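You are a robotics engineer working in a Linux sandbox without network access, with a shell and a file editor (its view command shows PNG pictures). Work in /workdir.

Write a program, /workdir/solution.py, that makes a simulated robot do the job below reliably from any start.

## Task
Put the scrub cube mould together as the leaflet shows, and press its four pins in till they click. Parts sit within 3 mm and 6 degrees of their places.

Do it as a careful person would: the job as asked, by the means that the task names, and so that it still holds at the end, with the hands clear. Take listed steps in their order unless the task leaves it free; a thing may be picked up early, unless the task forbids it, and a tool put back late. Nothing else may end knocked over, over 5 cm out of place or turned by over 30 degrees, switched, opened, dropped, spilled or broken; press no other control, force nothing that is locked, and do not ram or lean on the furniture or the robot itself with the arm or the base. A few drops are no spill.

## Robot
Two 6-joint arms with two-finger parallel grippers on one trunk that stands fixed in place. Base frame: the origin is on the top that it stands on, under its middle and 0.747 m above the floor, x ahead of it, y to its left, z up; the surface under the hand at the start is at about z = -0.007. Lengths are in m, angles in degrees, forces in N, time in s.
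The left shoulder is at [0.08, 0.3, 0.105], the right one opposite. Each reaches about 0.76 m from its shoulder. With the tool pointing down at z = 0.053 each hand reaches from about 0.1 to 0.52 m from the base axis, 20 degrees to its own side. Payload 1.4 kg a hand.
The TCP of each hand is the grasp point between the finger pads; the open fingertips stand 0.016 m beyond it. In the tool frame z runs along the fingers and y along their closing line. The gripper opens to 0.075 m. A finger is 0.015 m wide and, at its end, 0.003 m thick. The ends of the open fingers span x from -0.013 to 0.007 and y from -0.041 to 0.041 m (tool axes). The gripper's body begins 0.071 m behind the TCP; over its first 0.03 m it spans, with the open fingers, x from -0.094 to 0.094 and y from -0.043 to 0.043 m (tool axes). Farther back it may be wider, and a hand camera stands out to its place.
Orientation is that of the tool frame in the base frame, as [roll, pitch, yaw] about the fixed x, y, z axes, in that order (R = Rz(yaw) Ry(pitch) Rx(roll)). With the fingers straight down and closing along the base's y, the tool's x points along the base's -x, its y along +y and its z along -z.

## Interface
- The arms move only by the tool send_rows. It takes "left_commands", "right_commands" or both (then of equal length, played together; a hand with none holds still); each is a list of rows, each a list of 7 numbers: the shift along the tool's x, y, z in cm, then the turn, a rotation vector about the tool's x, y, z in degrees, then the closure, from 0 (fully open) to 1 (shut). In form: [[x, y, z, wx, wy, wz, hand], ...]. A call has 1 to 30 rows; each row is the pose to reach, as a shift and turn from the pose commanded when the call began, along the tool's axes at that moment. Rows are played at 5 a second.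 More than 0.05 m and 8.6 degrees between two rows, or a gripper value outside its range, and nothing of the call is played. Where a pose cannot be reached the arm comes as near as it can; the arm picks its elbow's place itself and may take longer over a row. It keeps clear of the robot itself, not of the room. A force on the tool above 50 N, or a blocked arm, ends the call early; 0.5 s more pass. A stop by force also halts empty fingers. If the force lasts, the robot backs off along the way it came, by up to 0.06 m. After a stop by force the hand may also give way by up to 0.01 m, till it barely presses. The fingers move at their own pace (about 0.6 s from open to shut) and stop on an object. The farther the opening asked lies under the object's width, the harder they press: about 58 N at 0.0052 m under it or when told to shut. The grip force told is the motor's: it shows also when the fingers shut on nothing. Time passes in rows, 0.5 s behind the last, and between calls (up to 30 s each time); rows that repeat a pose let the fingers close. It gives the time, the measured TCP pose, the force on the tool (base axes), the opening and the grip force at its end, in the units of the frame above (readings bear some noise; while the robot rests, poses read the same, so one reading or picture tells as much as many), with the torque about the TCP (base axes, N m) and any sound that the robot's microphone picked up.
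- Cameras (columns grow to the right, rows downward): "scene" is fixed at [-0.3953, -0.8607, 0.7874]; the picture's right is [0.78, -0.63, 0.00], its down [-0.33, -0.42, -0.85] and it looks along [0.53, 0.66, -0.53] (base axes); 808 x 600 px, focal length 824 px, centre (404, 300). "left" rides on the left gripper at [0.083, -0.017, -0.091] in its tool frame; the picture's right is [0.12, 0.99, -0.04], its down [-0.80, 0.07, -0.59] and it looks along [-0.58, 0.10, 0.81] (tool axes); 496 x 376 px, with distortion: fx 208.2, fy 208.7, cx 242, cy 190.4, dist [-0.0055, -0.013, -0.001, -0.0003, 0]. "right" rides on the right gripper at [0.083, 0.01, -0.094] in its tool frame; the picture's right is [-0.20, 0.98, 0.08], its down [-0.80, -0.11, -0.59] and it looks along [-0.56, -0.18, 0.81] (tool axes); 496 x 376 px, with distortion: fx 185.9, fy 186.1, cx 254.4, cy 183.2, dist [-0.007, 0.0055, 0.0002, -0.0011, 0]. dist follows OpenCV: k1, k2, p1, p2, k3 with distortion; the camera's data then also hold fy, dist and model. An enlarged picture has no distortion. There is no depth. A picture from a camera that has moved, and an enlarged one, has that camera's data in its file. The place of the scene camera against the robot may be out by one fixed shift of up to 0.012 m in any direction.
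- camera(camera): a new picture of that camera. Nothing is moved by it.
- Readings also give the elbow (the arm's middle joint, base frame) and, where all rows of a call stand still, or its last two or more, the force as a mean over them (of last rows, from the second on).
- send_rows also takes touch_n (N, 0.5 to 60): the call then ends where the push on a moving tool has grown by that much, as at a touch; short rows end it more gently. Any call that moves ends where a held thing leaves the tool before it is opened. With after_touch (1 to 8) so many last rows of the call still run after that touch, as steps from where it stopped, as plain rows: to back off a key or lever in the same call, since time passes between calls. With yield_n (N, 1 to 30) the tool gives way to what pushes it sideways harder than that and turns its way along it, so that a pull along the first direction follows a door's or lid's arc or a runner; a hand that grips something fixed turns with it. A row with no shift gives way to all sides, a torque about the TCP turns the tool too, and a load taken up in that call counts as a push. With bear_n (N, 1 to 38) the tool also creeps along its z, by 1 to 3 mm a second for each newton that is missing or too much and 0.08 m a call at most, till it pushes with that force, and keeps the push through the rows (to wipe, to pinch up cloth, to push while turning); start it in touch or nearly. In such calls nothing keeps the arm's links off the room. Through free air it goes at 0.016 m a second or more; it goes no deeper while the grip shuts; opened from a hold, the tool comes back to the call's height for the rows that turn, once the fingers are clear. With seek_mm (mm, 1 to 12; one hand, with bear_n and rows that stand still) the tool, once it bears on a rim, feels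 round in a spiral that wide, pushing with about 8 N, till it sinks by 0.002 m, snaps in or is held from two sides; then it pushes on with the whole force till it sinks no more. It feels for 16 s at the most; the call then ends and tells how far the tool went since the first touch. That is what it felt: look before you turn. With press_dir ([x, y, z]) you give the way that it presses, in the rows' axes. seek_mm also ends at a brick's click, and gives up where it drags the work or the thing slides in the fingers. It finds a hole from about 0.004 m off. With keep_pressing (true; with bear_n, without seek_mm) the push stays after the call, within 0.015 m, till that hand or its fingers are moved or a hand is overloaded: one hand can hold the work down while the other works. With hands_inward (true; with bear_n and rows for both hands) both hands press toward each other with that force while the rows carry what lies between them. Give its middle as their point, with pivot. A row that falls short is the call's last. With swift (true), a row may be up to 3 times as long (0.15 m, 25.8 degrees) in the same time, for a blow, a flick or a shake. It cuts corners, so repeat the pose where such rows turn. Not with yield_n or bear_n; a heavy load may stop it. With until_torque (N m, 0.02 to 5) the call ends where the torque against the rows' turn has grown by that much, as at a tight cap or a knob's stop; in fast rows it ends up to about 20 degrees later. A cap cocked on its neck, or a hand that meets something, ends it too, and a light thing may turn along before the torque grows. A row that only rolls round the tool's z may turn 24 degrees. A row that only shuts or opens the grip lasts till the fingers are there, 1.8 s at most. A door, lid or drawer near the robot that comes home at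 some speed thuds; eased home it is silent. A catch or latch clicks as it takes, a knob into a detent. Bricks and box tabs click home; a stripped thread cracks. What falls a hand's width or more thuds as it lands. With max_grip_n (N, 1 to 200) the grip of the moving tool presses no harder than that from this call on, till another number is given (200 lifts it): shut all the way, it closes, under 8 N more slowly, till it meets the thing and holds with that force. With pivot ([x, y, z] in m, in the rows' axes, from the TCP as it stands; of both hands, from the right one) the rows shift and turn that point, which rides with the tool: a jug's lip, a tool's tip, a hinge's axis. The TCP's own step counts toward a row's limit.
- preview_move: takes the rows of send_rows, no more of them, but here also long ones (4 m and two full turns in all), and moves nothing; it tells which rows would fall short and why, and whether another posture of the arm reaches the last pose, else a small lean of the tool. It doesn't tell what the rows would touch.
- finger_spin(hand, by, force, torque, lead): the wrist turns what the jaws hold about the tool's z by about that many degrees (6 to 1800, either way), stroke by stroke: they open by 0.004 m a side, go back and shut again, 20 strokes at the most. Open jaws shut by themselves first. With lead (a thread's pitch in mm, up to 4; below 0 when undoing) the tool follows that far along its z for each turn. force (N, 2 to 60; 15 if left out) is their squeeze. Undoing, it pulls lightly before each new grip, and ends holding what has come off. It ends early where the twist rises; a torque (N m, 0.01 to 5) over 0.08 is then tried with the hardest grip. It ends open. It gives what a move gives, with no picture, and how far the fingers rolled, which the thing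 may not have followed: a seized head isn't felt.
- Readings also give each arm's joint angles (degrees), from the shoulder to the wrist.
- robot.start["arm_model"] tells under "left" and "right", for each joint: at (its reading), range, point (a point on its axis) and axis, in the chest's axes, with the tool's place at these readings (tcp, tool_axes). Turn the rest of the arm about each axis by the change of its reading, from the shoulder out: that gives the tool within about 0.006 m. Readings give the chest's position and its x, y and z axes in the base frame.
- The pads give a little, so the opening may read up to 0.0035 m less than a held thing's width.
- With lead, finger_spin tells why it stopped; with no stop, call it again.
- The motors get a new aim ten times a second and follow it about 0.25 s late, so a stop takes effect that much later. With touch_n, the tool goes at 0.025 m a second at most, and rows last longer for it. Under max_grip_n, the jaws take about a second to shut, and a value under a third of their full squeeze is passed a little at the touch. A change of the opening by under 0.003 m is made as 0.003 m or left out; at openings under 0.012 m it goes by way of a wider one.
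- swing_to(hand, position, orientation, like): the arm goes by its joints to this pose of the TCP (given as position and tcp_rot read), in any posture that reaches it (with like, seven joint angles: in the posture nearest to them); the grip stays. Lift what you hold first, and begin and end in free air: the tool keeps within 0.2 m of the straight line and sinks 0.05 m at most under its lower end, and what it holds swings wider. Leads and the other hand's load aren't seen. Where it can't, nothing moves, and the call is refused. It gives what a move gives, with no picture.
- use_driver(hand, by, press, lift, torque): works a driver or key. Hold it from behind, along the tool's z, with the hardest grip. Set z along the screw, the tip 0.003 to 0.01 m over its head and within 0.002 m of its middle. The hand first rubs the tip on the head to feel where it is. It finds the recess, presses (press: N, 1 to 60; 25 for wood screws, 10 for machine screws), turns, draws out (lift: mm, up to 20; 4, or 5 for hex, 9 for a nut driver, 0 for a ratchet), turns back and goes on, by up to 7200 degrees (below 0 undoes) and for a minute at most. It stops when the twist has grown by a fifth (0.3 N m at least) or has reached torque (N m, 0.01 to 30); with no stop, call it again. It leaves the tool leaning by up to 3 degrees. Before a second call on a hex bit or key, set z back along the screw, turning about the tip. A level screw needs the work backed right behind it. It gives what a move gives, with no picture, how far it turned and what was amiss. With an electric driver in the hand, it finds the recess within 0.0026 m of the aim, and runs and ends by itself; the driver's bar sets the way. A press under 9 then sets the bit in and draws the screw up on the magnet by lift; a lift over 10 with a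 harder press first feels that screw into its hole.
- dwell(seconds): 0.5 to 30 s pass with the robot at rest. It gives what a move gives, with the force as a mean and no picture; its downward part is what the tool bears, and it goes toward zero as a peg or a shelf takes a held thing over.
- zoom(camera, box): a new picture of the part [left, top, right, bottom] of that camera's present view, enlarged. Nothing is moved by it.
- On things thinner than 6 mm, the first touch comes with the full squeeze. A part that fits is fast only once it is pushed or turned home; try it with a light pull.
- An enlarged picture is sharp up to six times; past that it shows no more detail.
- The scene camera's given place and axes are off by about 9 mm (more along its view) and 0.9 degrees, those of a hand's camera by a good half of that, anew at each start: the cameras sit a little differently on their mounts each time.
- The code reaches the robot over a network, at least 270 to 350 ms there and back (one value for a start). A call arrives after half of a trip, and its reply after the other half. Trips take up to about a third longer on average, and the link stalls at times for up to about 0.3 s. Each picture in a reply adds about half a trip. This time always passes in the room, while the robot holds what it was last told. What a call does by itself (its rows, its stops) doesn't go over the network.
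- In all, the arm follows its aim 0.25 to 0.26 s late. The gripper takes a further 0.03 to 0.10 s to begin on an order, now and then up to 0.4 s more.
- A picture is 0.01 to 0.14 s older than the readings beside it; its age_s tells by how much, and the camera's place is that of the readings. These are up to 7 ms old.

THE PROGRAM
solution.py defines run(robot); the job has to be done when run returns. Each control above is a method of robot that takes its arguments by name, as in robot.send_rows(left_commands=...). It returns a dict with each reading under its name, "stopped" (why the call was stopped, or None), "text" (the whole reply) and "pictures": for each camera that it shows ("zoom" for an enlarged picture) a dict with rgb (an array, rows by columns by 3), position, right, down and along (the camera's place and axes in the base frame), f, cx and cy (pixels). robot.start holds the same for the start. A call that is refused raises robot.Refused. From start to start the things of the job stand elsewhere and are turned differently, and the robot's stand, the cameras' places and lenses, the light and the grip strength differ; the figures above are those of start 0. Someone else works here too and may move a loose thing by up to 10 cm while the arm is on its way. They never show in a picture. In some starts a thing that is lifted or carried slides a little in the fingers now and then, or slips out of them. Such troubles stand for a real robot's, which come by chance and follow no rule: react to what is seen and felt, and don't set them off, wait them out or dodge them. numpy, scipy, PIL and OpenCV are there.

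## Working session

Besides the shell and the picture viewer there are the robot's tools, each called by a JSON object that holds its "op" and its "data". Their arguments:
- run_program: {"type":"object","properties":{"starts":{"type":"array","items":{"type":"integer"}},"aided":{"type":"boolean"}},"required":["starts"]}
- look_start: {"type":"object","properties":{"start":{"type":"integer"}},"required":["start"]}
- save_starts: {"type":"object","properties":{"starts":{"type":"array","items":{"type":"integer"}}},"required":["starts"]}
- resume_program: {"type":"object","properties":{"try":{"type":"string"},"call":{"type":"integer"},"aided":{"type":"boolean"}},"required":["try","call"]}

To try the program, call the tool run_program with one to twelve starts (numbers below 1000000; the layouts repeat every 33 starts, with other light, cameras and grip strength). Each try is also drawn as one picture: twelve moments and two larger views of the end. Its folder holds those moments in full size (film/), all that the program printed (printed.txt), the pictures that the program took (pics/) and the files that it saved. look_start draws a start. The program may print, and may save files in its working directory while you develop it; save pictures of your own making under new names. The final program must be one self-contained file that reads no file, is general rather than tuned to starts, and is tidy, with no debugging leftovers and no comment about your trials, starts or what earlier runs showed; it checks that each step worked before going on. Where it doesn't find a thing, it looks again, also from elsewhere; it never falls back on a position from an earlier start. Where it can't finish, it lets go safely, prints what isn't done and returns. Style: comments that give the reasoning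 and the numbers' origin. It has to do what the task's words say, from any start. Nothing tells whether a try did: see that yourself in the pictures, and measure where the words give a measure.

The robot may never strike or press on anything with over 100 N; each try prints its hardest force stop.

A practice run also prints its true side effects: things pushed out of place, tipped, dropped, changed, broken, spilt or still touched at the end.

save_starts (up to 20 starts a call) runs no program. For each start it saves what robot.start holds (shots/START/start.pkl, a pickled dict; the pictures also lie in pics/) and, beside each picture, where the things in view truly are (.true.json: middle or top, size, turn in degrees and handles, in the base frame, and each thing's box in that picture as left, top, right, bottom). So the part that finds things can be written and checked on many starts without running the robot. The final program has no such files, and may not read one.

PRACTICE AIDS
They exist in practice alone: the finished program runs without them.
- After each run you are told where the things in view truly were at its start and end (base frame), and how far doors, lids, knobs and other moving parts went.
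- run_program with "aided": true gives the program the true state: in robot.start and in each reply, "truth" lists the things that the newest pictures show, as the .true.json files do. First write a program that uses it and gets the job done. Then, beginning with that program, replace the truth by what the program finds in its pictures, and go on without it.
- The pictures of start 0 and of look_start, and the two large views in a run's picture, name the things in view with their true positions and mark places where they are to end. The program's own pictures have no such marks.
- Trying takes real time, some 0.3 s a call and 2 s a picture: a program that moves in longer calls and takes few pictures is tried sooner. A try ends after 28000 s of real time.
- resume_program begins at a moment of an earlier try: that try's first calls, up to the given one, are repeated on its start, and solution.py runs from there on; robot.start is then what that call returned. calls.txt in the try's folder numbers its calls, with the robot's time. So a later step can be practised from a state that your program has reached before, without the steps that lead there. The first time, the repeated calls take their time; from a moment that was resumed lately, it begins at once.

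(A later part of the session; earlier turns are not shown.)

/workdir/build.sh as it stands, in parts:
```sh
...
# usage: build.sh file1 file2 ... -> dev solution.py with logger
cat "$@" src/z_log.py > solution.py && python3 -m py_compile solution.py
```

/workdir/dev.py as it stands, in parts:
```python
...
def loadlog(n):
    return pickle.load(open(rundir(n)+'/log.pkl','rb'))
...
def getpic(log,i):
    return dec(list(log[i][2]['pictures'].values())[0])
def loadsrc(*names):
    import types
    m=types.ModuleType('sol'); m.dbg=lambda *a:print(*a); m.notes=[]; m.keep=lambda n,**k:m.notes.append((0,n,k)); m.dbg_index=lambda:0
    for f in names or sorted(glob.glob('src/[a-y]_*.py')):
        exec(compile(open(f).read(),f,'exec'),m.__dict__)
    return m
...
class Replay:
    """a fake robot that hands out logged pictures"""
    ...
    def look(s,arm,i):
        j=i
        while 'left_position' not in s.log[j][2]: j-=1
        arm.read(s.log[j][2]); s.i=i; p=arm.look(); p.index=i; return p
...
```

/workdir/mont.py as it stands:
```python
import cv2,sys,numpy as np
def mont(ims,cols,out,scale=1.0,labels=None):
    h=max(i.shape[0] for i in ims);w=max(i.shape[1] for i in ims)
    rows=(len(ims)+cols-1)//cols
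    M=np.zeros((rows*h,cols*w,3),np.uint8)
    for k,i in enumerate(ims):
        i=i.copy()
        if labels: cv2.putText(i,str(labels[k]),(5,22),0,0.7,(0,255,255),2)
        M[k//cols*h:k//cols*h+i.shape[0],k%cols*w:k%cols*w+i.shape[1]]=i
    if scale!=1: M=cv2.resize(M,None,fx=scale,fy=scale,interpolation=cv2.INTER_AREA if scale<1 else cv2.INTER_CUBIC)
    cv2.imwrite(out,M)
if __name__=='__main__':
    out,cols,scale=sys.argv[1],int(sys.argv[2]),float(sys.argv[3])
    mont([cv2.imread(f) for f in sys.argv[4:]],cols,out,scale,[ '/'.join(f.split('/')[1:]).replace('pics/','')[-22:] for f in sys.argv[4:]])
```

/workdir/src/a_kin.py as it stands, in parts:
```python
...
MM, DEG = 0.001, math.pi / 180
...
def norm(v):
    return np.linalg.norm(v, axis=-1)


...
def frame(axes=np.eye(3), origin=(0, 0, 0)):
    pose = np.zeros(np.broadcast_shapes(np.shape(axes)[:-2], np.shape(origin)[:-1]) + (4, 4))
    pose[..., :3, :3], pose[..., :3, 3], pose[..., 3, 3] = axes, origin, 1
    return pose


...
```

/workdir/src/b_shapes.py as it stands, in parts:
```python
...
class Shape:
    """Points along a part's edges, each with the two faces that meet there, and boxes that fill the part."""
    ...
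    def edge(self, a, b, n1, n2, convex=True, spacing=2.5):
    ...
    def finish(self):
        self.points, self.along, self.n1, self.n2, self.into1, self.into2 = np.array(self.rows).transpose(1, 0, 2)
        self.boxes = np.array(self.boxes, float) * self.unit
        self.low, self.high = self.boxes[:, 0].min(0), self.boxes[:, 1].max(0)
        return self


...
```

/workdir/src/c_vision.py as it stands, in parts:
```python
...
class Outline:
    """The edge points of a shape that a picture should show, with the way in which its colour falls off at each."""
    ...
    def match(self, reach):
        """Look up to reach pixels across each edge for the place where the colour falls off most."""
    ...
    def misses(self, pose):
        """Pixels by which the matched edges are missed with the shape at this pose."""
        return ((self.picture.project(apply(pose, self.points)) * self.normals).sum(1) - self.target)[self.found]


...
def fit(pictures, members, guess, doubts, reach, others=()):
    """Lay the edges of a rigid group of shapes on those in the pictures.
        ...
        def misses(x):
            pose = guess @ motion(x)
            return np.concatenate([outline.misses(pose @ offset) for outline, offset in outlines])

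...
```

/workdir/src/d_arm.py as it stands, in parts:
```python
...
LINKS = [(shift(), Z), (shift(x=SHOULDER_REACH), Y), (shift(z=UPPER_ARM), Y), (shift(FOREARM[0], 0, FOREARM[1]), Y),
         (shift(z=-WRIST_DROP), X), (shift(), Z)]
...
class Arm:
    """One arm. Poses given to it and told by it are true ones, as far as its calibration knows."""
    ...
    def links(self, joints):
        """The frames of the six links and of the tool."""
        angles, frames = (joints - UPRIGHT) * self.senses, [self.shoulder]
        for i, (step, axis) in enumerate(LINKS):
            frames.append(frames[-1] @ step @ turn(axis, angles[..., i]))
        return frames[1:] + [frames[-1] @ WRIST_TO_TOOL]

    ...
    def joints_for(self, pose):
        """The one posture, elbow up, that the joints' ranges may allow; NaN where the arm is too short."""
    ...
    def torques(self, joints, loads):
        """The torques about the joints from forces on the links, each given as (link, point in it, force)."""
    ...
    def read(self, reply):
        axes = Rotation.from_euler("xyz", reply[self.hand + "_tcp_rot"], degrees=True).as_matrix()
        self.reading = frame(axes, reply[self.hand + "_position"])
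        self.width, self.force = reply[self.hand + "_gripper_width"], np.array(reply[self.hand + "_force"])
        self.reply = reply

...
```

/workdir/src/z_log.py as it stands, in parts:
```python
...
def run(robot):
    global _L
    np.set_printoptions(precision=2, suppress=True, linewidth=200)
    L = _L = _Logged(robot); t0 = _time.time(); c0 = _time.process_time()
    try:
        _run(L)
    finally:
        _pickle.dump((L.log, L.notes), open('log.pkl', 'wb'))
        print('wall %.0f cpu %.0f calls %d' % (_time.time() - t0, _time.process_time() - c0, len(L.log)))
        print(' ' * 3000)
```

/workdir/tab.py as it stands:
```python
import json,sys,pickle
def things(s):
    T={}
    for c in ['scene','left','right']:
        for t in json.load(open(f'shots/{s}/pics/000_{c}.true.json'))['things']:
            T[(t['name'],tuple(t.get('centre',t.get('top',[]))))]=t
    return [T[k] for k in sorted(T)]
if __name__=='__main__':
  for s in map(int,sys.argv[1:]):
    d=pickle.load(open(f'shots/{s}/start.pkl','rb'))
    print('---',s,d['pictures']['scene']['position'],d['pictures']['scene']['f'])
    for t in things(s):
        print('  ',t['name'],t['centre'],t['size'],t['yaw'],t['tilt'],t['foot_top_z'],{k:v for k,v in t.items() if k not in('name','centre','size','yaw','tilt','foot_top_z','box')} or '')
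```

{"op": "run_program", "data": {"starts": [0,12,19,3,5,8], "aided": true}}

```text
start 0: the program crashed; ended at 60 s after 48 calls; force stops 0; side effects: mould base is still touched; picture: runs/009_start0/film.png
truly, at the start (base frame, m): side wall middle [0.346, 0.238, 0.02], turned -92.0 degrees; side wall middle [0.387, 0.237, 0.02], turned 88.0 degrees; long divider middle [0.265, 0.241, 0.02], turned -92.0 degrees; long divider middle [0.306, 0.24, 0.02], turned -92.0 degrees; end wall middle [0.338, -0.289, 0.015], turned 85.0 degrees; end wall middle [0.383, -0.293, 0.015], turned 85.0 degrees; cross divider middle [0.216, -0.279, 0.015], turned 85.0 degrees; cross divider middle [0.241, -0.276, 0.015], turned 78.0 degrees; cross divider middle [0.296, -0.286, 0.015], turned 85.0 degrees; locking pin middle [0.222, 0.313, 0.026], turned -92.0 degrees; locking pin middle [0.221, 0.266, 0.026], turned -55.0 degrees; locking pin middle [0.219, 0.218, 0.026], turned 107.0 degrees; locking pin middle [0.218, 0.171, 0.026], turned -92.0 degrees; mould end tray middle [0.3, -0.286, 0.002], turned -95.0 degrees; mould side tray middle [0.303, 0.24, 0.007], turned -92.0 degrees; card pack middle [0.588, -0.309, 0.01], turned -90.0 degrees
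truly, at the end (base frame, m): side wall middle [0.346, 0.238, 0.02], turned -92.0 degrees; side wall middle [0.387, 0.237, 0.02], turned 88.0 degrees; long divider middle [0.265, 0.241, 0.02], turned -92.0 degrees; long divider middle [0.306, 0.24, 0.02], turned -92.0 degrees; end wall middle [0.338, -0.289, 0.015], turned 85.0 degrees; end wall middle [0.383, -0.293, 0.015], turned 85.0 degrees; cross divider middle [0.216, -0.279, 0.015], turned 85.0 degrees; cross divider middle [0.241, -0.276, 0.015], turned 78.0 degrees; cross divider middle [0.296, -0.286, 0.015], turned 85.0 degrees; locking pin middle [0.222, 0.313, 0.026], turned -92.0 degrees; locking pin middle [0.221, 0.266, 0.026], turned -55.0 degrees; locking pin middle [0.219, 0.218, 0.026], turned 107.0 degrees; locking pin middle [0.218, 0.171, 0.026], turned -92.0 degrees; mould base middle [0.283, -0.015, 0.002], turned -92.0 degrees; mould side tray middle [0.303, 0.24, 0.007], turned -92.0 degrees; mould end tray middle [0.3, -0.286, 0.002], turned -95.0 degrees
                                                                                                                                                                                                                                                                                                                                                                                                                                                                                                                                                                                                                                                                                                                                                                                                                                                                                                                                                                                                                                                                                                                                                                                                                                                                                                                                                                                                 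                   
Traceback (most recent call last):
  File "solution.py", line 790, in run
    _run(L)
    ~~~~^^^
  File "solution.py", line 751, in run
    a.slide(shift(z=0.05) @ T)
    ~~~~~~~^^^^^^^^^^^^^^^^^^^
  File "solution.py", line 524, in slide
    self.play([self.reading_for(joints) for joints in postures], **options)
    ~~~~~~~~~^^^^^^^^^^^^^^^^^^^^^^^^^^^^^^^^^^^^^^^^^^^^^^^^^^^^^^^^^^^^^^
  File "solution.py", line 498, in play
    self.read(self.robot.send_rows(**{self.hand + "_commands": rows.tolist()}, **options))
              ~~~~~~~~~~~~~~~~~~~~^^^^^^^^^^^^^^^^^^^^^^^^^^^^^^^^^^^^^^^^^^^^^^^^^^^^^^^
  File "solution.py", line 770, in g
    r = f(**kw)
Refused: row 1 steps farther than a row can; nothing moved

start 12: the program crashed; ended at 62 s after 48 calls; force stops 0; side effects: mould base is still touched; picture: runs/009_start12/film.png
truly, at the start (base frame, m): side wall middle [0.37, 0.227, 0.026], turned -94.0 degrees; side wall middle [0.413, 0.224, 0.026], turned 86.0 degrees; long divider middle [0.284, 0.234, 0.026], turned -94.0 degrees; long divider middle [0.327, 0.23, 0.026], turned -94.0 degrees; end wall middle [0.34, -0.33, 0.021], turned 84.0 degrees; end wall middle [0.388, -0.336, 0.021], turned 84.0 degrees; cross divider middle [0.211, -0.316, 0.021], turned 84.0 degrees; cross divider middle [0.254, -0.321, 0.021], turned 102.0 degrees; cross divider middle [0.296, -0.325, 0.021], turned 84.0 degrees; locking pin middle [0.191, 0.31, 0.007], turned 172.0 degrees; locking pin middle [0.295, 0.36, 0.011], turned 26.0 degrees; locking pin middle [0.234, 0.212, 0.032], turned -94.0 degrees; locking pin middle [0.23, 0.162, 0.032], turned -94.0 degrees; mould end tray middle [0.3, -0.326, 0.007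], turned -96.0 degrees; mould side tray middle [0.324, 0.23, 0.012], turned -94.0 degrees; card pack middle [0.611, -0.301, 0.013], turned -97.0 degrees
truly, at the end (base frame, m): side wall middle [0.37, 0.227, 0.026], turned -94.0 degrees; side wall middle [0.413, 0.224, 0.026], turned 86.0 degrees; long divider middle [0.284, 0.234, 0.026], turned -94.0 degrees; long divider middle [0.327, 0.23, 0.026], turned -94.0 degrees; end wall middle [0.34, -0.33, 0.021], turned 84.0 degrees; end wall middle [0.388, -0.336, 0.021], turned 84.0 degrees; cross divider middle [0.211, -0.316, 0.021], turned 84.0 degrees; cross divider middle [0.254, -0.321, 0.021], turned 102.0 degrees; cross divider middle [0.296, -0.325, 0.021], turned 84.0 degrees; locking pin middle [0.191, 0.31, 0.007], turned 172.0 degrees; locking pin middle [0.295, 0.36, 0.011], turned 26.0 degrees; mould base middle [0.292, -0.023, 0.007], turned -94.0 degrees; mould side tray middle [0.324, 0.23, 0.012], turned -94.0 degrees; cube mould leaflet middle [0.571, -0.011, 0.13], turned -93.0 degrees; mould end tray middle [0.3, -0.326, 0.007], turned -96.0 degrees; card pack middle [0.611, -0.301, 0.013], turned -97.0 degrees
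                                                                                                                                                                                                                                                                                                                                                                                                                                                                                                                                                                                                                                                                                                                                                                                                                                                                                                                                                                                                                                                                                                                                                                                                                                                                                                                                                                                                                    
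Traceback (most recent call last):
  File "solution.py", line 790, in run
    _run(L)
    ~~~~^^^
  File "solution.py", line 751, in run
    a.slide(shift(z=0.05) @ T)
    ~~~~~~~^^^^^^^^^^^^^^^^^^^
  File "solution.py", line 524, in slide
    self.play([self.reading_for(joints) for joints in postures], **options)
    ~~~~~~~~~^^^^^^^^^^^^^^^^^^^^^^^^^^^^^^^^^^^^^^^^^^^^^^^^^^^^^^^^^^^^^^
  File "solution.py", line 498, in play
    self.read(self.robot.send_rows(**{self.hand + "_commands": rows.tolist()}, **options))
              ~~~~~~~~~~~~~~~~~~~~^^^^^^^^^^^^^^^^^^^^^^^^^^^^^^^^^^^^^^^^^^^^^^^^^^^^^^^
  File "solution.py", line 770, in g
    r = f(**kw)
Refused: row 1 steps farther than a row can; nothing moved

start 19: the program crashed; ended at 61 s after 48 calls; force stops 0; side effects: mould base is still touched; picture: runs/009_start19/film.png
truly, at the start (base frame, m): side wall middle [0.349, 0.257, 0.022], turned -91.0 degrees; side wall middle [0.392, 0.256, 0.022], turned 90.0 degrees; long divider middle [0.264, 0.258, 0.022], turned -91.0 degrees; long divider middle [0.307, 0.258, 0.022], turned -91.0 degrees; end wall middle [0.344, -0.244, 0.017], turned 88.0 degrees; end wall middle [0.391, -0.246, 0.017], turned 88.0 degrees; cross divider middle [0.215, -0.241, 0.017], turned 88.0 degrees; cross divider middle [0.258, -0.242, 0.017], turned 88.0 degrees; cross divider middle [0.3, -0.243, 0.017], turned 88.0 degrees; locking pin middle [0.233, 0.361, 0.009], turned -89.0 degrees; locking pin middle [0.284, 0.383, 0.003], turned -165.0 degrees; locking pin middle [0.217, 0.234, 0.028], turned 85.0 degrees; locking pin middle [0.216, 0.185, 0.028], turned -91.0 degrees; mould end tray middle [0.304, -0.243, 0.004], turned -92.0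 degrees; mould side tray middle [0.304, 0.258, 0.009], turned -91.0 degrees; card pack middle [0.611, -0.293, 0.011], turned -86.0 degrees
truly, at the end (base frame, m): side wall middle [0.349, 0.257, 0.022], turned -91.0 degrees; side wall middle [0.392, 0.256, 0.022], turned 90.0 degrees; long divider middle [0.264, 0.258, 0.022], turned -91.0 degrees; long divider middle [0.307, 0.258, 0.022], turned -91.0 degrees; end wall middle [0.344, -0.244, 0.017], turned 88.0 degrees; end wall middle [0.391, -0.246, 0.017], turned 88.0 degrees; cross divider middle [0.215, -0.241, 0.017], turned 88.0 degrees; cross divider middle [0.258, -0.242, 0.017], turned 88.0 degrees; cross divider middle [0.3, -0.243, 0.017], turned 88.0 degrees; locking pin middle [0.233, 0.361, 0.009], turned -89.0 degrees; locking pin middle [0.284, 0.383, 0.003], turned -165.0 degrees; locking pin middle [0.216, 0.185, 0.028], turned -91.0 degrees; mould base middle [0.288, 0.003, 0.003], turned -91.0 degrees; mould end tray middle [0.304, -0.243, 0.004], turned -92.0 degrees; mould side tray middle [0.304, 0.258, 0.009], turned -91.0 degrees; cube mould leaflet middle [0.595, 0.017, 0.127], turned -89.0 degrees
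                                                                                                                                                                                                                                                                                                                                                                                                                                                                                                                                                                                                                                                                                                                                                                                                                                                                                                                                                                                                                                                                                                                                                                                                                                                                                                                                                                                                                    
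Traceback (most recent call last):
  File "solution.py", line 790, in run
    _run(L)
    ~~~~^^^
  File "solution.py", line 751, in run
    a.slide(shift(z=0.05) @ T)
    ~~~~~~~^^^^^^^^^^^^^^^^^^^
  File "solution.py", line 524, in slide
    self.play([self.reading_for(joints) for joints in postures], **options)
    ~~~~~~~~~^^^^^^^^^^^^^^^^^^^^^^^^^^^^^^^^^^^^^^^^^^^^^^^^^^^^^^^^^^^^^^
  File "solution.py", line 498, in play
    self.read(self.robot.send_rows(**{self.hand + "_commands": rows.tolist()}, **options))
              ~~~~~~~~~~~~~~~~~~~~^^^^^^^^^^^^^^^^^^^^^^^^^^^^^^^^^^^^^^^^^^^^^^^^^^^^^^^
  File "solution.py", line 770, in g
    r = f(**kw)
Refused: row 1 steps farther than a row can; nothing moved

start 3: the program crashed; ended at 59 s after 48 calls; force stops 0; side effects: mould base is still touched; picture: runs/009_start3/film.png
truly, at the start (base frame, m): side wall middle [0.305, 0.277, 0.026], turned -84.0 degrees; side wall middle [0.35, 0.281, 0.026], turned 96.0 degrees; long divider middle [0.215, 0.268, 0.026], turned -84.0 degrees; long divider middle [0.26, 0.272, 0.026], turned -84.0 degrees; end wall middle [0.347, -0.229, 0.02], turned 97.0 degrees; end wall middle [0.397, -0.222, 0.02], turned 97.0 degrees; cross divider middle [0.211, -0.247, 0.02], turned 97.0 degrees; cross divider middle [0.256, -0.241, 0.02], turned 97.0 degrees; cross divider middle [0.301, -0.235, 0.02], turned 97.0 degrees; locking pin middle [0.173, 0.401, 0.005], turned 97.0 degrees; locking pin middle [0.209, 0.404, 0.009], turned 161.0 degrees; locking pin middle [0.129, 0.228, 0.01], turned -168.0 degrees; locking pin middle [0.172, 0.184, 0.033], turned -84.0 degrees; mould end tray middle [0.305, -0.234, 0.006], turned -83.0 degrees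; mould side tray middle [0.257, 0.272, 0.011], turned -84.0 degrees; mailer bundle middle [0.556, 0.45, 0.017], turned -83.0 degrees
truly, at the end (base frame, m): side wall middle [0.305, 0.277, 0.026], turned -84.0 degrees; side wall middle [0.35, 0.281, 0.026], turned 96.0 degrees; long divider middle [0.215, 0.268, 0.026], turned -84.0 degrees; long divider middle [0.26, 0.272, 0.026], turned -84.0 degrees; end wall middle [0.397, -0.222, 0.02], turned 97.0 degrees; cross divider middle [0.211, -0.247, 0.02], turned 97.0 degrees; locking pin middle [0.173, 0.401, 0.005], turned 97.0 degrees; locking pin middle [0.209, 0.404, 0.009], turned 161.0 degrees; locking pin middle [0.129, 0.228, 0.01], turned -168.0 degrees; locking pin middle [0.172, 0.184, 0.033], turned -84.0 degrees; mould base middle [0.271, 0.017, 0.006], turned -84.0 degrees; mould side tray middle [0.257, 0.272, 0.011], turned -84.0 degrees; mould end tray middle [0.305, -0.234, 0.006], turned -83.0 degrees; cube mould leaflet middle [0.571, 0.026, 0.129], turned -85.0 degrees
                                                                                                                                                                                                                                                                                                                                                                                                                                                                                                                                                                                                                                                                                                                                                                                                                                                                                                                                                                                                                                                                                                                                                                                                                                                                                                                                                                                   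                                 
Traceback (most recent call last):
  File "solution.py", line 790, in run
    _run(L)
    ~~~~^^^
  File "solution.py", line 751, in run
    a.slide(shift(z=0.05) @ T)
    ~~~~~~~^^^^^^^^^^^^^^^^^^^
  File "solution.py", line 524, in slide
    self.play([self.reading_for(joints) for joints in postures], **options)
    ~~~~~~~~~^^^^^^^^^^^^^^^^^^^^^^^^^^^^^^^^^^^^^^^^^^^^^^^^^^^^^^^^^^^^^^
  File "solution.py", line 498, in play
    self.read(self.robot.send_rows(**{self.hand + "_commands": rows.tolist()}, **options))
              ~~~~~~~~~~~~~~~~~~~~^^^^^^^^^^^^^^^^^^^^^^^^^^^^^^^^^^^^^^^^^^^^^^^^^^^^^^^
  File "solution.py", line 770, in g
    r = f(**kw)
Refused: row 1 steps farther than a row can; nothing moved

start 5: the program crashed; ended at 62 s after 48 calls; force stops 0; side effects: mould base is still touched; picture: runs/009_start5/film.png
truly, at the start (base frame, m): side wall middle [0.391, 0.342, 0.029], turned -96.0 degrees; side wall middle [0.436, 0.338, 0.029], turned 84.0 degrees; long divider middle [0.301, 0.352, 0.029], turned -96.0 degrees; long divider middle [0.346, 0.347, 0.029], turned -96.0 degrees; end wall middle [0.325, -0.222, 0.023], turned 89.0 degrees; end wall middle [0.375, -0.223, 0.023], turned 89.0 degrees; cross divider middle [0.172, -0.213, 0.023], turned 86.0 degrees; cross divider middle [0.219, -0.239, 0.023], turned 85.0 degrees; cross divider middle [0.278, -0.221, 0.023], turned 89.0 degrees; locking pin middle [0.283, 0.401, 0.014], turned 76.0 degrees; locking pin middle [0.268, 0.51, 0.008], turned 85.0 degrees; locking pin middle [0.175, 0.363, 0.009], turned -28.0 degrees; locking pin middle [0.243, 0.278, 0.035], turned -96.0 degrees; mould side tray middle [0.343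, 0.347, 0.014], turned -96.0 degrees; mould end tray middle [0.283, -0.221, 0.009], turned -91.0 degrees; ribbon reel middle [0.57, -0.335, 0.014], turned -136.0 degrees
truly, at the end (base frame, m): side wall middle [0.391, 0.342, 0.029], turned -96.0 degrees; side wall middle [0.436, 0.338, 0.029], turned 84.0 degrees; long divider middle [0.301, 0.352, 0.029], turned -96.0 degrees; long divider middle [0.346, 0.347, 0.029], turned -96.0 degrees; end wall middle [0.325, -0.222, 0.023], turned 89.0 degrees; end wall middle [0.375, -0.223, 0.023], turned 89.0 degrees; cross divider middle [0.172, -0.213, 0.023], turned 86.0 degrees; cross divider middle [0.219, -0.239, 0.023], turned 85.0 degrees; cross divider middle [0.278, -0.221, 0.023], turned 89.0 degrees; locking pin middle [0.283, 0.401, 0.014], turned 76.0 degrees; locking pin middle [0.268, 0.51, 0.008], turned 85.0 degrees; locking pin middle [0.175, 0.363, 0.009], turned -28.0 degrees; locking pin middle [0.243, 0.278, 0.035], turned -96.0 degrees; mould base middle [0.305, 0.095, 0.009], turned -96.0 degrees; mould side tray middle [0.343, 0.347, 0.014], turned -96.0 degrees; cube mould leaflet middle [0.588, 0.08, 0.132], turned -94.0 degrees
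                                                                                                                                                                                                                                                                                                                                                                                                                                                                                                                                                                                                                                                                                                                                                                                                                                                                                                                                                                                                                                                                                                                                                                                                                                                                                                                                                                                                                    
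Traceback (most recent call last):
  File "solution.py", line 790, in run
    _run(L)
    ~~~~^^^
  File "solution.py", line 751, in run
    a.slide(shift(z=0.05) @ T)
    ~~~~~~~^^^^^^^^^^^^^^^^^^^
  File "solution.py", line 524, in slide
    self.play([self.reading_for(joints) for joints in postures], **options)
    ~~~~~~~~~^^^^^^^^^^^^^^^^^^^^^^^^^^^^^^^^^^^^^^^^^^^^^^^^^^^^^^^^^^^^^^
  File "solution.py", line 498, in play
    self.read(self.robot.send_rows(**{self.hand + "_commands": rows.tolist()}, **options))
              ~~~~~~~~~~~~~~~~~~~~^^^^^^^^^^^^^^^^^^^^^^^^^^^^^^^^^^^^^^^^^^^^^^^^^^^^^^^
  File "solution.py", line 770, in g
    r = f(**kw)
Refused: row 1 steps farther than a row can; nothing moved

start 8: the program crashed; ended at 59 s after 46 calls; force stops 0; side effects: mould base is still touched; picture: runs/009_start8/film.png
truly, at the start (base frame, m): side wall middle [0.385, 0.362, 0.028], turned -95.0 degrees; side wall middle [0.429, 0.358, 0.028], turned 85.0 degrees; long divider middle [0.297, 0.369, 0.028], turned -95.0 degrees; long divider middle [0.341, 0.365, 0.028], turned -95.0 degrees; end wall middle [0.353, -0.149, 0.023], turned 90.0 degrees; end wall middle [0.402, -0.149, 0.023], turned 90.0 degrees; cross divider middle [0.22, -0.15, 0.023], turned 90.0 degrees; cross divider middle [0.264, -0.15, 0.023], turned 90.0 degrees; cross divider middle [0.308, -0.149, 0.023], turned 90.0 degrees; locking pin middle [0.25, 0.398, 0.035], turned 128.0 degrees; locking pin middle [0.166, 0.376, 0.009], turned -8.0 degrees; locking pin middle [0.242, 0.296, 0.035], turned -95.0 degrees; mould side tray middle [0.338, 0.366, 0.014], turned -95.0 degrees; mould end tray middle [0.312, -0.149, 0.009], turned -90.0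 degrees; mould base middle [0.306, 0.112, 0.009], turned -95.0 degrees; card pack middle [0.601, -0.202, 0.015], turned -82.0 degrees
truly, at the end (base frame, m): side wall middle [0.385, 0.362, 0.028], turned -95.0 degrees; side wall middle [0.429, 0.358, 0.028], turned 85.0 degrees; long divider middle [0.297, 0.369, 0.028], turned -95.0 degrees; long divider middle [0.341, 0.365, 0.028], turned -95.0 degrees; end wall middle [0.353, -0.149, 0.023], turned 90.0 degrees; end wall middle [0.402, -0.149, 0.023], turned 90.0 degrees; cross divider middle [0.22, -0.15, 0.023], turned 90.0 degrees; cross divider middle [0.264, -0.15, 0.023], turned 90.0 degrees; cross divider middle [0.308, -0.149, 0.023], turned 90.0 degrees; locking pin middle [0.25, 0.398, 0.035], turned 128.0 degrees; locking pin middle [0.166, 0.376, 0.009], turned -8.0 degrees; locking pin middle [0.242, 0.296, 0.035], turned -95.0 degrees; mould base middle [0.306, 0.112, 0.009], turned -95.0 degrees; mould end tray middle [0.312, -0.149, 0.009], turned -90.0 degrees; mould side tray middle [0.338, 0.366, 0.014], turned -95.0 degrees; cube mould leaflet middle [0.604, 0.085, 0.132], turned -90.0 degrees
                                                                                                                                                                                                                                                                                                                                                                                                                                                                                                                                                                                                                                                                                                                                                                                                                                                                                                                                                                                                                                                                                                                                                                                                                                                 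                                                                                                                                                                   
Traceback (most recent call last):
  File "solution.py", line 790, in run
    _run(L)
    ~~~~^^^
  File "solution.py", line 751, in run
    a.slide(shift(z=0.05) @ T)
    ~~~~~~~^^^^^^^^^^^^^^^^^^^
  File "solution.py", line 524, in slide
    self.play([self.reading_for(joints) for joints in postures], **options)
    ~~~~~~~~~^^^^^^^^^^^^^^^^^^^^^^^^^^^^^^^^^^^^^^^^^^^^^^^^^^^^^^^^^^^^^^
  File "solution.py", line 498, in play
    self.read(self.robot.send_rows(**{self.hand + "_commands": rows.tolist()}, **options))
              ~~~~~~~~~~~~~~~~~~~~^^^^^^^^^^^^^^^^^^^^^^^^^^^^^^^^^^^^^^^^^^^^^^^^^^^^^^^
  File "solution.py", line 770, in g
    r = f(**kw)
Refused: row 1 steps farther than a row can; nothing moved
```

```bash
cd /workdir && python3 - <<'EOF'
s=open('src/z_log.py').read()
s=s.replace("    finally:\n","    except BaseException:\n        import traceback; print('CRASH', traceback.format_exc())\n    finally:\n")
open('src/z_log.py','w').write(s)
EOF
sed -n '1,4p;12,34p' runs/009_start12/printed.txt | cut -c1-170 | awk 'NR<12 || NR%3==0'; for s in 0 3 5 8 19; do sed -n '34p' runs/009_start$s/printed.txt | cut -c1-170; done
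python3 -c "
from dev import *
ims=[]
for s in (0,12,3):
    log,_=loadlog('runs/009_start%d'%s)
    I=[i for i in range(1,len(log)) if log[i][0]=='zoom']
    ims+=[getpic(log,i)['rgb'][:,:,::-1].copy() for i in (I[1],I[3],I[4],I[-1])]
mont(ims,4,'v/m2.png',1.0)
"
```

```text
[6] base share 1.0
[9] 0.075 0.0751
[11] 0.03 0.0305
[14] 0.0 0.0
[24] [303.  -25.3  46. ] [-0.01 -1.13  3.54] [ 0.26 -0.3  -0.31  0.23  0.43  0.01] [ 3.5 -8.2  1. ] [0.08, 0.02, 0.0]
[25] [302.5 -24.9  42.1] [-0.51 -0.73  2.64] [ 0.28 -0.27 -0.14  0.17  0.41  0.12] [ 1.4 -2.7  1.3] [0.08, 0.03, 0.04]
[26] [302.8 -24.8  40.8] [-0.21 -0.63  4.34] [ 0.24 -0.46 -0.23  0.31  0.43  0.09] [ 3.1 -6.5  1.7] [0.06, 0.05, 0.06]
[27] [302.3 -25.3  37.7] [-0.71 -1.13  4.24] [ 0.33 -0.43 -0.26  0.31  0.43  0.18] [ 1.  -1.5  3.6] [-0.05, -0.02, 0.04]
[28] [302.3 -25.3  37.4] [-0.71 -1.13  6.94] [ 0.33 -0.53 -0.71  0.86  0.43  0.18] [ 0.2 -3.1  4.9] [0.03, 0.01, -0.01]
[29] [302.2 -25.2  37.2] [-0.81 -1.03  9.74] [ 0.34 -0.83 -0.88  1.18  0.45  0.19] [-0.8 -0.9  5.5] [0.04, 0.12, 0.0]
[30] [302.4 -24.9  36.9] [-0.61 -0.73 12.44] [ 0.31 -1.13 -1.01  1.48  0.47  0.16] [-2.6  2.6  6. ] [0.08, 0.08, 0.04]
[31] [302.3 -25.1  36.9] [-0.71 -0.93 15.44] [ 0.31 -1.32 -1.4   1.98  0.41  0.16] [-0.2 -2.4  7.1] [0.06, -0.02, -0.01]
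[34] [302.  -25.3  36.4] [-1.01 -1.13 23.94] [ 0.36 -1.76 -2.63  3.66  0.41  0.11] [ 2.9 -6.5 13.9] [0.08, 0.15, -0.03]
[37] [302.2 -25.1  36.2] [-0.81 -0.93 32.74] [ 0.33 -2.95 -2.78  4.35  0.42  0.09] [-0.5 -1.7 14.8] [0.09, 0.21, -0.01]
[40] [302.  -25.2  36. ] [-1.01 -1.03 41.54] [ 0.36 -3.52 -3.89  6.03  0.42  0.12] [-0.8 -2.6 18.9] [0.03, 0.16, -0.01]
[43] [301.3 -25.4  35.4] [-1.71 -1.23 49.94] [ 0.57 -4.78 -3.79  6.59  0.73  0.33] [ 0.2 -3.  22. ] [0.11, 0.19, -0.02]
[46] [301.1 -25.6  35. ] [-1.91 -1.43 58.54] [ 0.66 -5.41 -4.75  8.2   0.87  0.42] [-2.2  0.6 24.1] [0.02, 0.16, -0.04]
[46] [278.1 -20.4  27.8] [ 0.29 -1.46 51.86] [ 0.32 -5.34 -3.8   6.96  0.61  0.17] [-3.   2.2 22.5] [-0.04, 0.13, -0.03]
[46] [268.2  17.9  30.7] [-2.01  1.39 55.61] [ 0.27 -6.89 -3.21  7.88  0.3   0.22] [-2.9 -1.1 28. ] [0.23, 0.11, 0.0]
[46] [308.7  81.2  29.1] [-1.78  0.91 54.57] [ 0.64 -6.07 -4.75  9.89  1.11  0.5 ] [-5.1 -1.1 31.3] [0.03, 0.14, -0.1]
                                                                                                                                                                          
[46] [270.8 -13.8  29.1] [ 0.12 -0.93 53.41] [ 0.37 -5.19 -4.57  8.14  0.72  0.04] [-1.5 -2.1 25.8] [-0.01, 0.19, -0.04]
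```

View /workdir/v/m2.png

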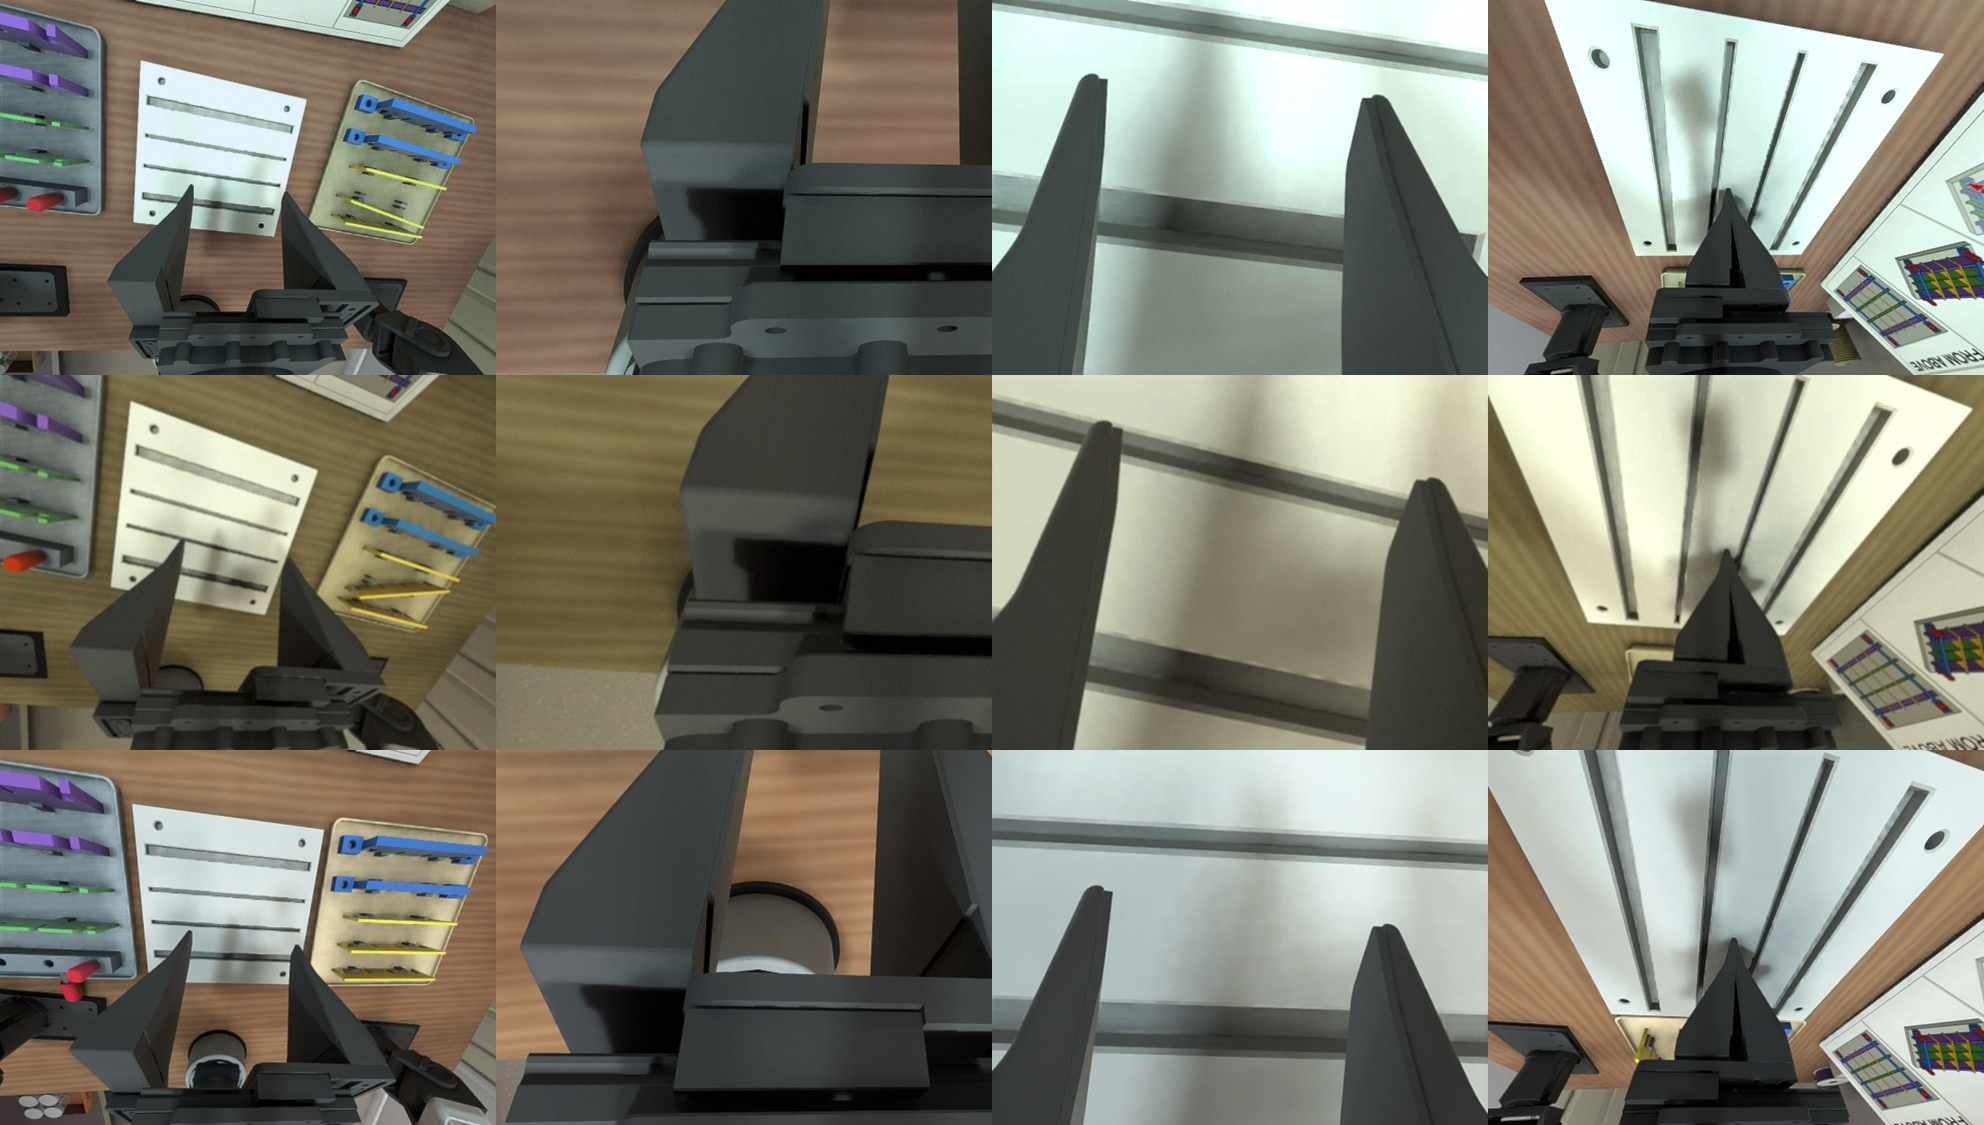

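```bash
cd /workdir && cat > exp/k4.py <<'EOF'
import sys,time; sys.path.insert(0,'.')
from dev import *
S=loadsrc(); globals().update({k:v for k,v in S.__dict__.items() if k[0]!='_'})
np.set_printoptions(precision=2)
def tips(w,P):
    t0,t1,zb,xb0,xb1=P
    sh=Shape('tips','black',1); y=w/2/MM
    for s in(-1,1):
        n=lambda a,b,k: norm(np.subtract(a,b))/k
        for a,b,n1,n2,k in [((7,s*(y+t0),14.5),(7,s*(y+t1),-6),(1,0,0),(0,s,.15),14),((7,s*(y+1),16),(7,s*(y+2),16),(1,0,0),(0,0,1),5),
           ((5,s*y,zb),(-3,s*y,zb),(0,-s,0),(0,0,1),8),((xb0,s*y,13),(xb1,s*y,-6),(0,-s,0),(-1,0,1),14)]:
            sh.edge(a,b,n1,n2,True,n(a,b,k))
    sh.boxes=[[(-92,-40,-88),(9,40,-63)]]
    return sh.finish()
P=np.array([2.8,5.8,15.5,-7,-27]); cams=[]; A=[];Bq=[]
for s in (0,12,19,3,5,8):
    log,notes=loadlog('runs/009_start%d'%s); R=Replay(log); a=Arm(R,'left'); I=[i for i in range(1,len(log)) if log[i][0]=='zoom']
    p0,p1=R.look(a,I[0]),R.look(a,I[1]); w1=a.width; p1.rgb=np.maximum(p0.rgb,p1.rgb); p1.pose=a.mount; p2=R.look(a,I[4]); p2.pose=a.mount
    p1.hidden[:]=0;p2.hidden[:]=0
    T,sh=fit([p1],[(tips(w1,P),np.eye(4))],np.eye(4),(6,6,6,.01,.01,.01),10)
    cams.append([[(p1,w1),(p2,a.width)],T[:3,3].copy()]); print(s,T[:3,3]/MM,sh)
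    tq=[];dq=[]
    for _,n,k in notes:
        if n=='press':
            q=a.joints_for(k['reading']); L=a.links(q); ax=np.array([l[:3,x] for l,(_,x) in zip(L,LINKS)])*a.senses[:,None]
            tq.append(a.torques(q,[(6,(0,0,0),k['F'])])+ax@k['M']); dq.append(q-a.joints_for(k['cmd']))
    tq,dq=np.array(tq),np.array(dq); print('   K',(tq*dq).sum(0)/(dq*dq).sum(0))
for reach in (6,4,3,2,2):
    O=[[Outline(p,tips(w,P),frame(origin=t)) for p,w in v] for v,t in cams]
    IDX=[[ [np.argmin(norm(tips(w,P).points-pt)) for pt in o.points] for o,(p,w) in zip(oo,v)] for oo,(v,t) in zip(O,cams)]
    for oo in O:
        for o in oo: o.match(reach*(2 if o.picture.f>500 else 1))
    def res(x):
        r=[]
        for c,(oo,(v,t)) in enumerate(zip(O,cams)):
            for o,(p,w),ix in zip(oo,v,IDX[c]):
                o.points=tips(w,x[:5]).points[ix]; r.append(o.misses(frame(origin=x[5+3*c:8+3*c]*MM))/(1 if p.f<500 else 2))
        return np.concatenate(r)
    r=least_squares(res,np.r_[P,np.ravel([t for _,t in cams])/MM],loss='cauchy',f_scale=.5); P=r.x[:5]
    for c in range(len(cams)): cams[c][1]=r.x[5+3*c:8+3*c]*MM
print(P,np.median(np.abs(r.fun)))
ims=[]
for (v,t),oo in zip(cams,O):
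    T,sh=fit([v[0][0]],[(tips(v[0][1],P),np.eye(4))],np.eye(4),(6,6,6,.01,.01,.01),10); print(t/MM,T[:3,3]/MM,sh)
EOF
python3 exp/k4.py
```

```text
0 [-5.86 -0.16  9.35] 0.975609756097561
   K [ 92.52 105.44  72.93   0.86  13.79  -4.87]
12 [0.83 0.94 0.56] 0.8902439024390244
   K [ 77.1  108.53  75.89   1.26  11.86  -9.3 ]
19 [-0.12  0.32 -2.26] 0.9634146341463414
   K [ 87.61 104.43  76.33   2.13  12.51 -18.82]
3 [-4.37 -0.05 -4.53] 0.9390243902439024
   K [127.74  86.78 101.99   2.96  35.04   2.81]
5 [-1.71  1.89  1.58] 0.9634146341463414
   K [115.3   93.93  80.34   4.28  23.5    1.32]
8 [-3.27  0.04 -2.57] 0.9512195121951219
   K [ 95.55  95.62  84.08   3.12  11.41 -10.04]
[  3.19   6.81  15.47  -6.31 -21.73] 0.20953851697743175
[-6.86 -0.1  10.98] [-6.98 -0.07 10.62] 1.0
[0.03 1.13 2.46] [-0.13  1.13  1.59] 0.9390243902439024
[-1.2   0.37 -0.62] [-1.17  0.43 -1.2 ] 1.0
[-5.31 -0.09 -3.24] [-5.46  0.08 -3.5 ] 0.975609756097561
[-2.79  2.06  3.28] [-2.83  1.97  2.69] 1.0
[-4.18  0.12 -0.9 ] [-4.29  0.14 -1.41] 1.0
```

```bash
cd /workdir && python3 - <<'EOF'
from tab import *
import numpy as np
np.set_printoptions(precision=1,suppress=True,linewidth=200)
for s in range(0,40,3):
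    T=things(s); tr=[t for t in T if t['name']=='mould side tray']
    if not tr: continue
    tr=tr[0]; sc=[t for t in T if t['name']=='side wall'][0]['size'][0]/.1968; a=np.radians(tr['yaw']+90); R=np.array([[np.cos(a),np.sin(a)],[-np.sin(a),np.cos(a)]])
    f=lambda t:np.r_[R@(np.array(t['centre'][:2])-tr['centre'][:2]),t['centre'][2]-tr['foot_top_z'][0]]/sc*1000
    print(s,np.array(tr['size'])/sc*1000,*[f(t)[:2].round() for t in T if t['name'] in('side wall','long divider')],'|',*[(f(t).round().tolist(),t['tilt'],(t['yaw']-tr['yaw']-90+180)%360-180) for t in T if t['name']=='locking pin' and (t['tilt']>3 or s==0)])
EOF
```

```text
0 [230.8 236.2  28.7] [-40.  -0.] [3. 0.] [46. -1.] [89. -0.] | ([-88.0, -77.0, 35.0], 0, -90.0) ([-88.0, -27.0, 35.0], 0, 109.0) ([-88.0, 25.0, 35.0], 0, -53.0) ([-89.0, 75.0, 35.0], 0, -90.0)
3 [231.  235.8  29.5] [-40.   0.] [ 3. -0.] [46. -0.] [89. -1.] | ([-125.0, -29.0, 13.0], 102, -174.0) ([-67.0, 130.0, 9.0], 90, 91.0) ([-32.0, 130.0, 12.0], 99, 155.0)
6 [231.2 236.6  29. ] [-40.  -1.] [ 3. -0.] [46. -1.] [90. -0.] | ([-130.0, -17.0, 13.0], 101, -136.0) ([-114.0, 123.0, 13.0], 102, 114.0) ([-65.0, -3.0, 14.0], 90, 3.0)
9 [231.4 236.2  28.8] [-40.  -0.] [ 3. -1.] [46. -0.] [89.  0.] | ([-132.0, -30.0, 9.0], 90, 176.0)
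12 [230.8 235.8  29. ] [-40.   1.] [3. 0.] [46.  0.] [89.  0.] | ([-138.0, 70.0, 9.0], 90, 176.0) ([-38.0, 128.0, 13.0], 100, 30.0)
15 [231.6 236.6  28.8] [-40.  -0.] [3. 0.] [46. -0.] [90.  0.] | ([-135.0, -12.0, 9.0], 90, 177.0)
18 [230.8 235.8  29. ] [-40.   0.] [ 3. -0.] [46. -0.] [89. -1.] | ([-140.0, -15.0, 12.0], 69, -177.0) ([-107.0, 106.0, 14.0], 91, -87.0) ([-65.0, 123.0, 13.0], 102, 133.0)
21 [231.  236.2  29. ] [-40.   0.] [3. 0.] [46.  0.] [89. -1.] | ([-149.0, 26.0, 8.0], 90, -125.0) ([-68.0, 143.0, 8.0], 90, -172.0)
24 [231.4 236.2  28.8] [-40.   1.] [3. 0.] [46.  0.] [89.  0.] | ([-160.0, 22.0, 9.0], 90, -33.0) ([-107.0, 28.0, 34.0], 8, -102.0) ([-61.0, 15.0, 14.0], 90, -5.0)
27 [231.4 236.2  28.8] [-40.  -1.] [ 3. -1.] [46.  0.] [90.  0.] | ([-148.0, -9.0, 9.0], 90, -175.0) ([-109.0, 69.0, 17.0], 92, 13.0) ([-72.0, 30.0, 35.0], 4, -177.0)
30 [231.1 236.2  29.3] [-41.   0.] [3. 1.] [47.  0.] [89. -0.] | ([-143.0, 8.0, 9.0], 90, 130.0) ([-106.0, 72.0, 34.0], 6, -54.0) ([-62.0, 166.0, 9.0], 90, -99.0)
33 [230.8 236.2  28.7] [-40.  -0.] [3. 0.] [46. -1.] [89. -0.] |
36 [231.  235.8  29.5] [-40.   0.] [ 3. -0.] [46. -0.] [89. -1.] | ([-126.0, -29.0, 13.0], 102, 175.0) ([-30.0, 132.0, 12.0], 98, 165.0)
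39 [231.2 236.6  29. ] [-40.  -1.] [ 3. -0.] [46. -1.] [90. -0.] | ([-116.0, 122.0, 13.0], 102, 125.0) ([-127.0, -16.0, 13.0], 102, -170.0) ([-67.0, -3.0, 14.0], 90, -177.0)
```

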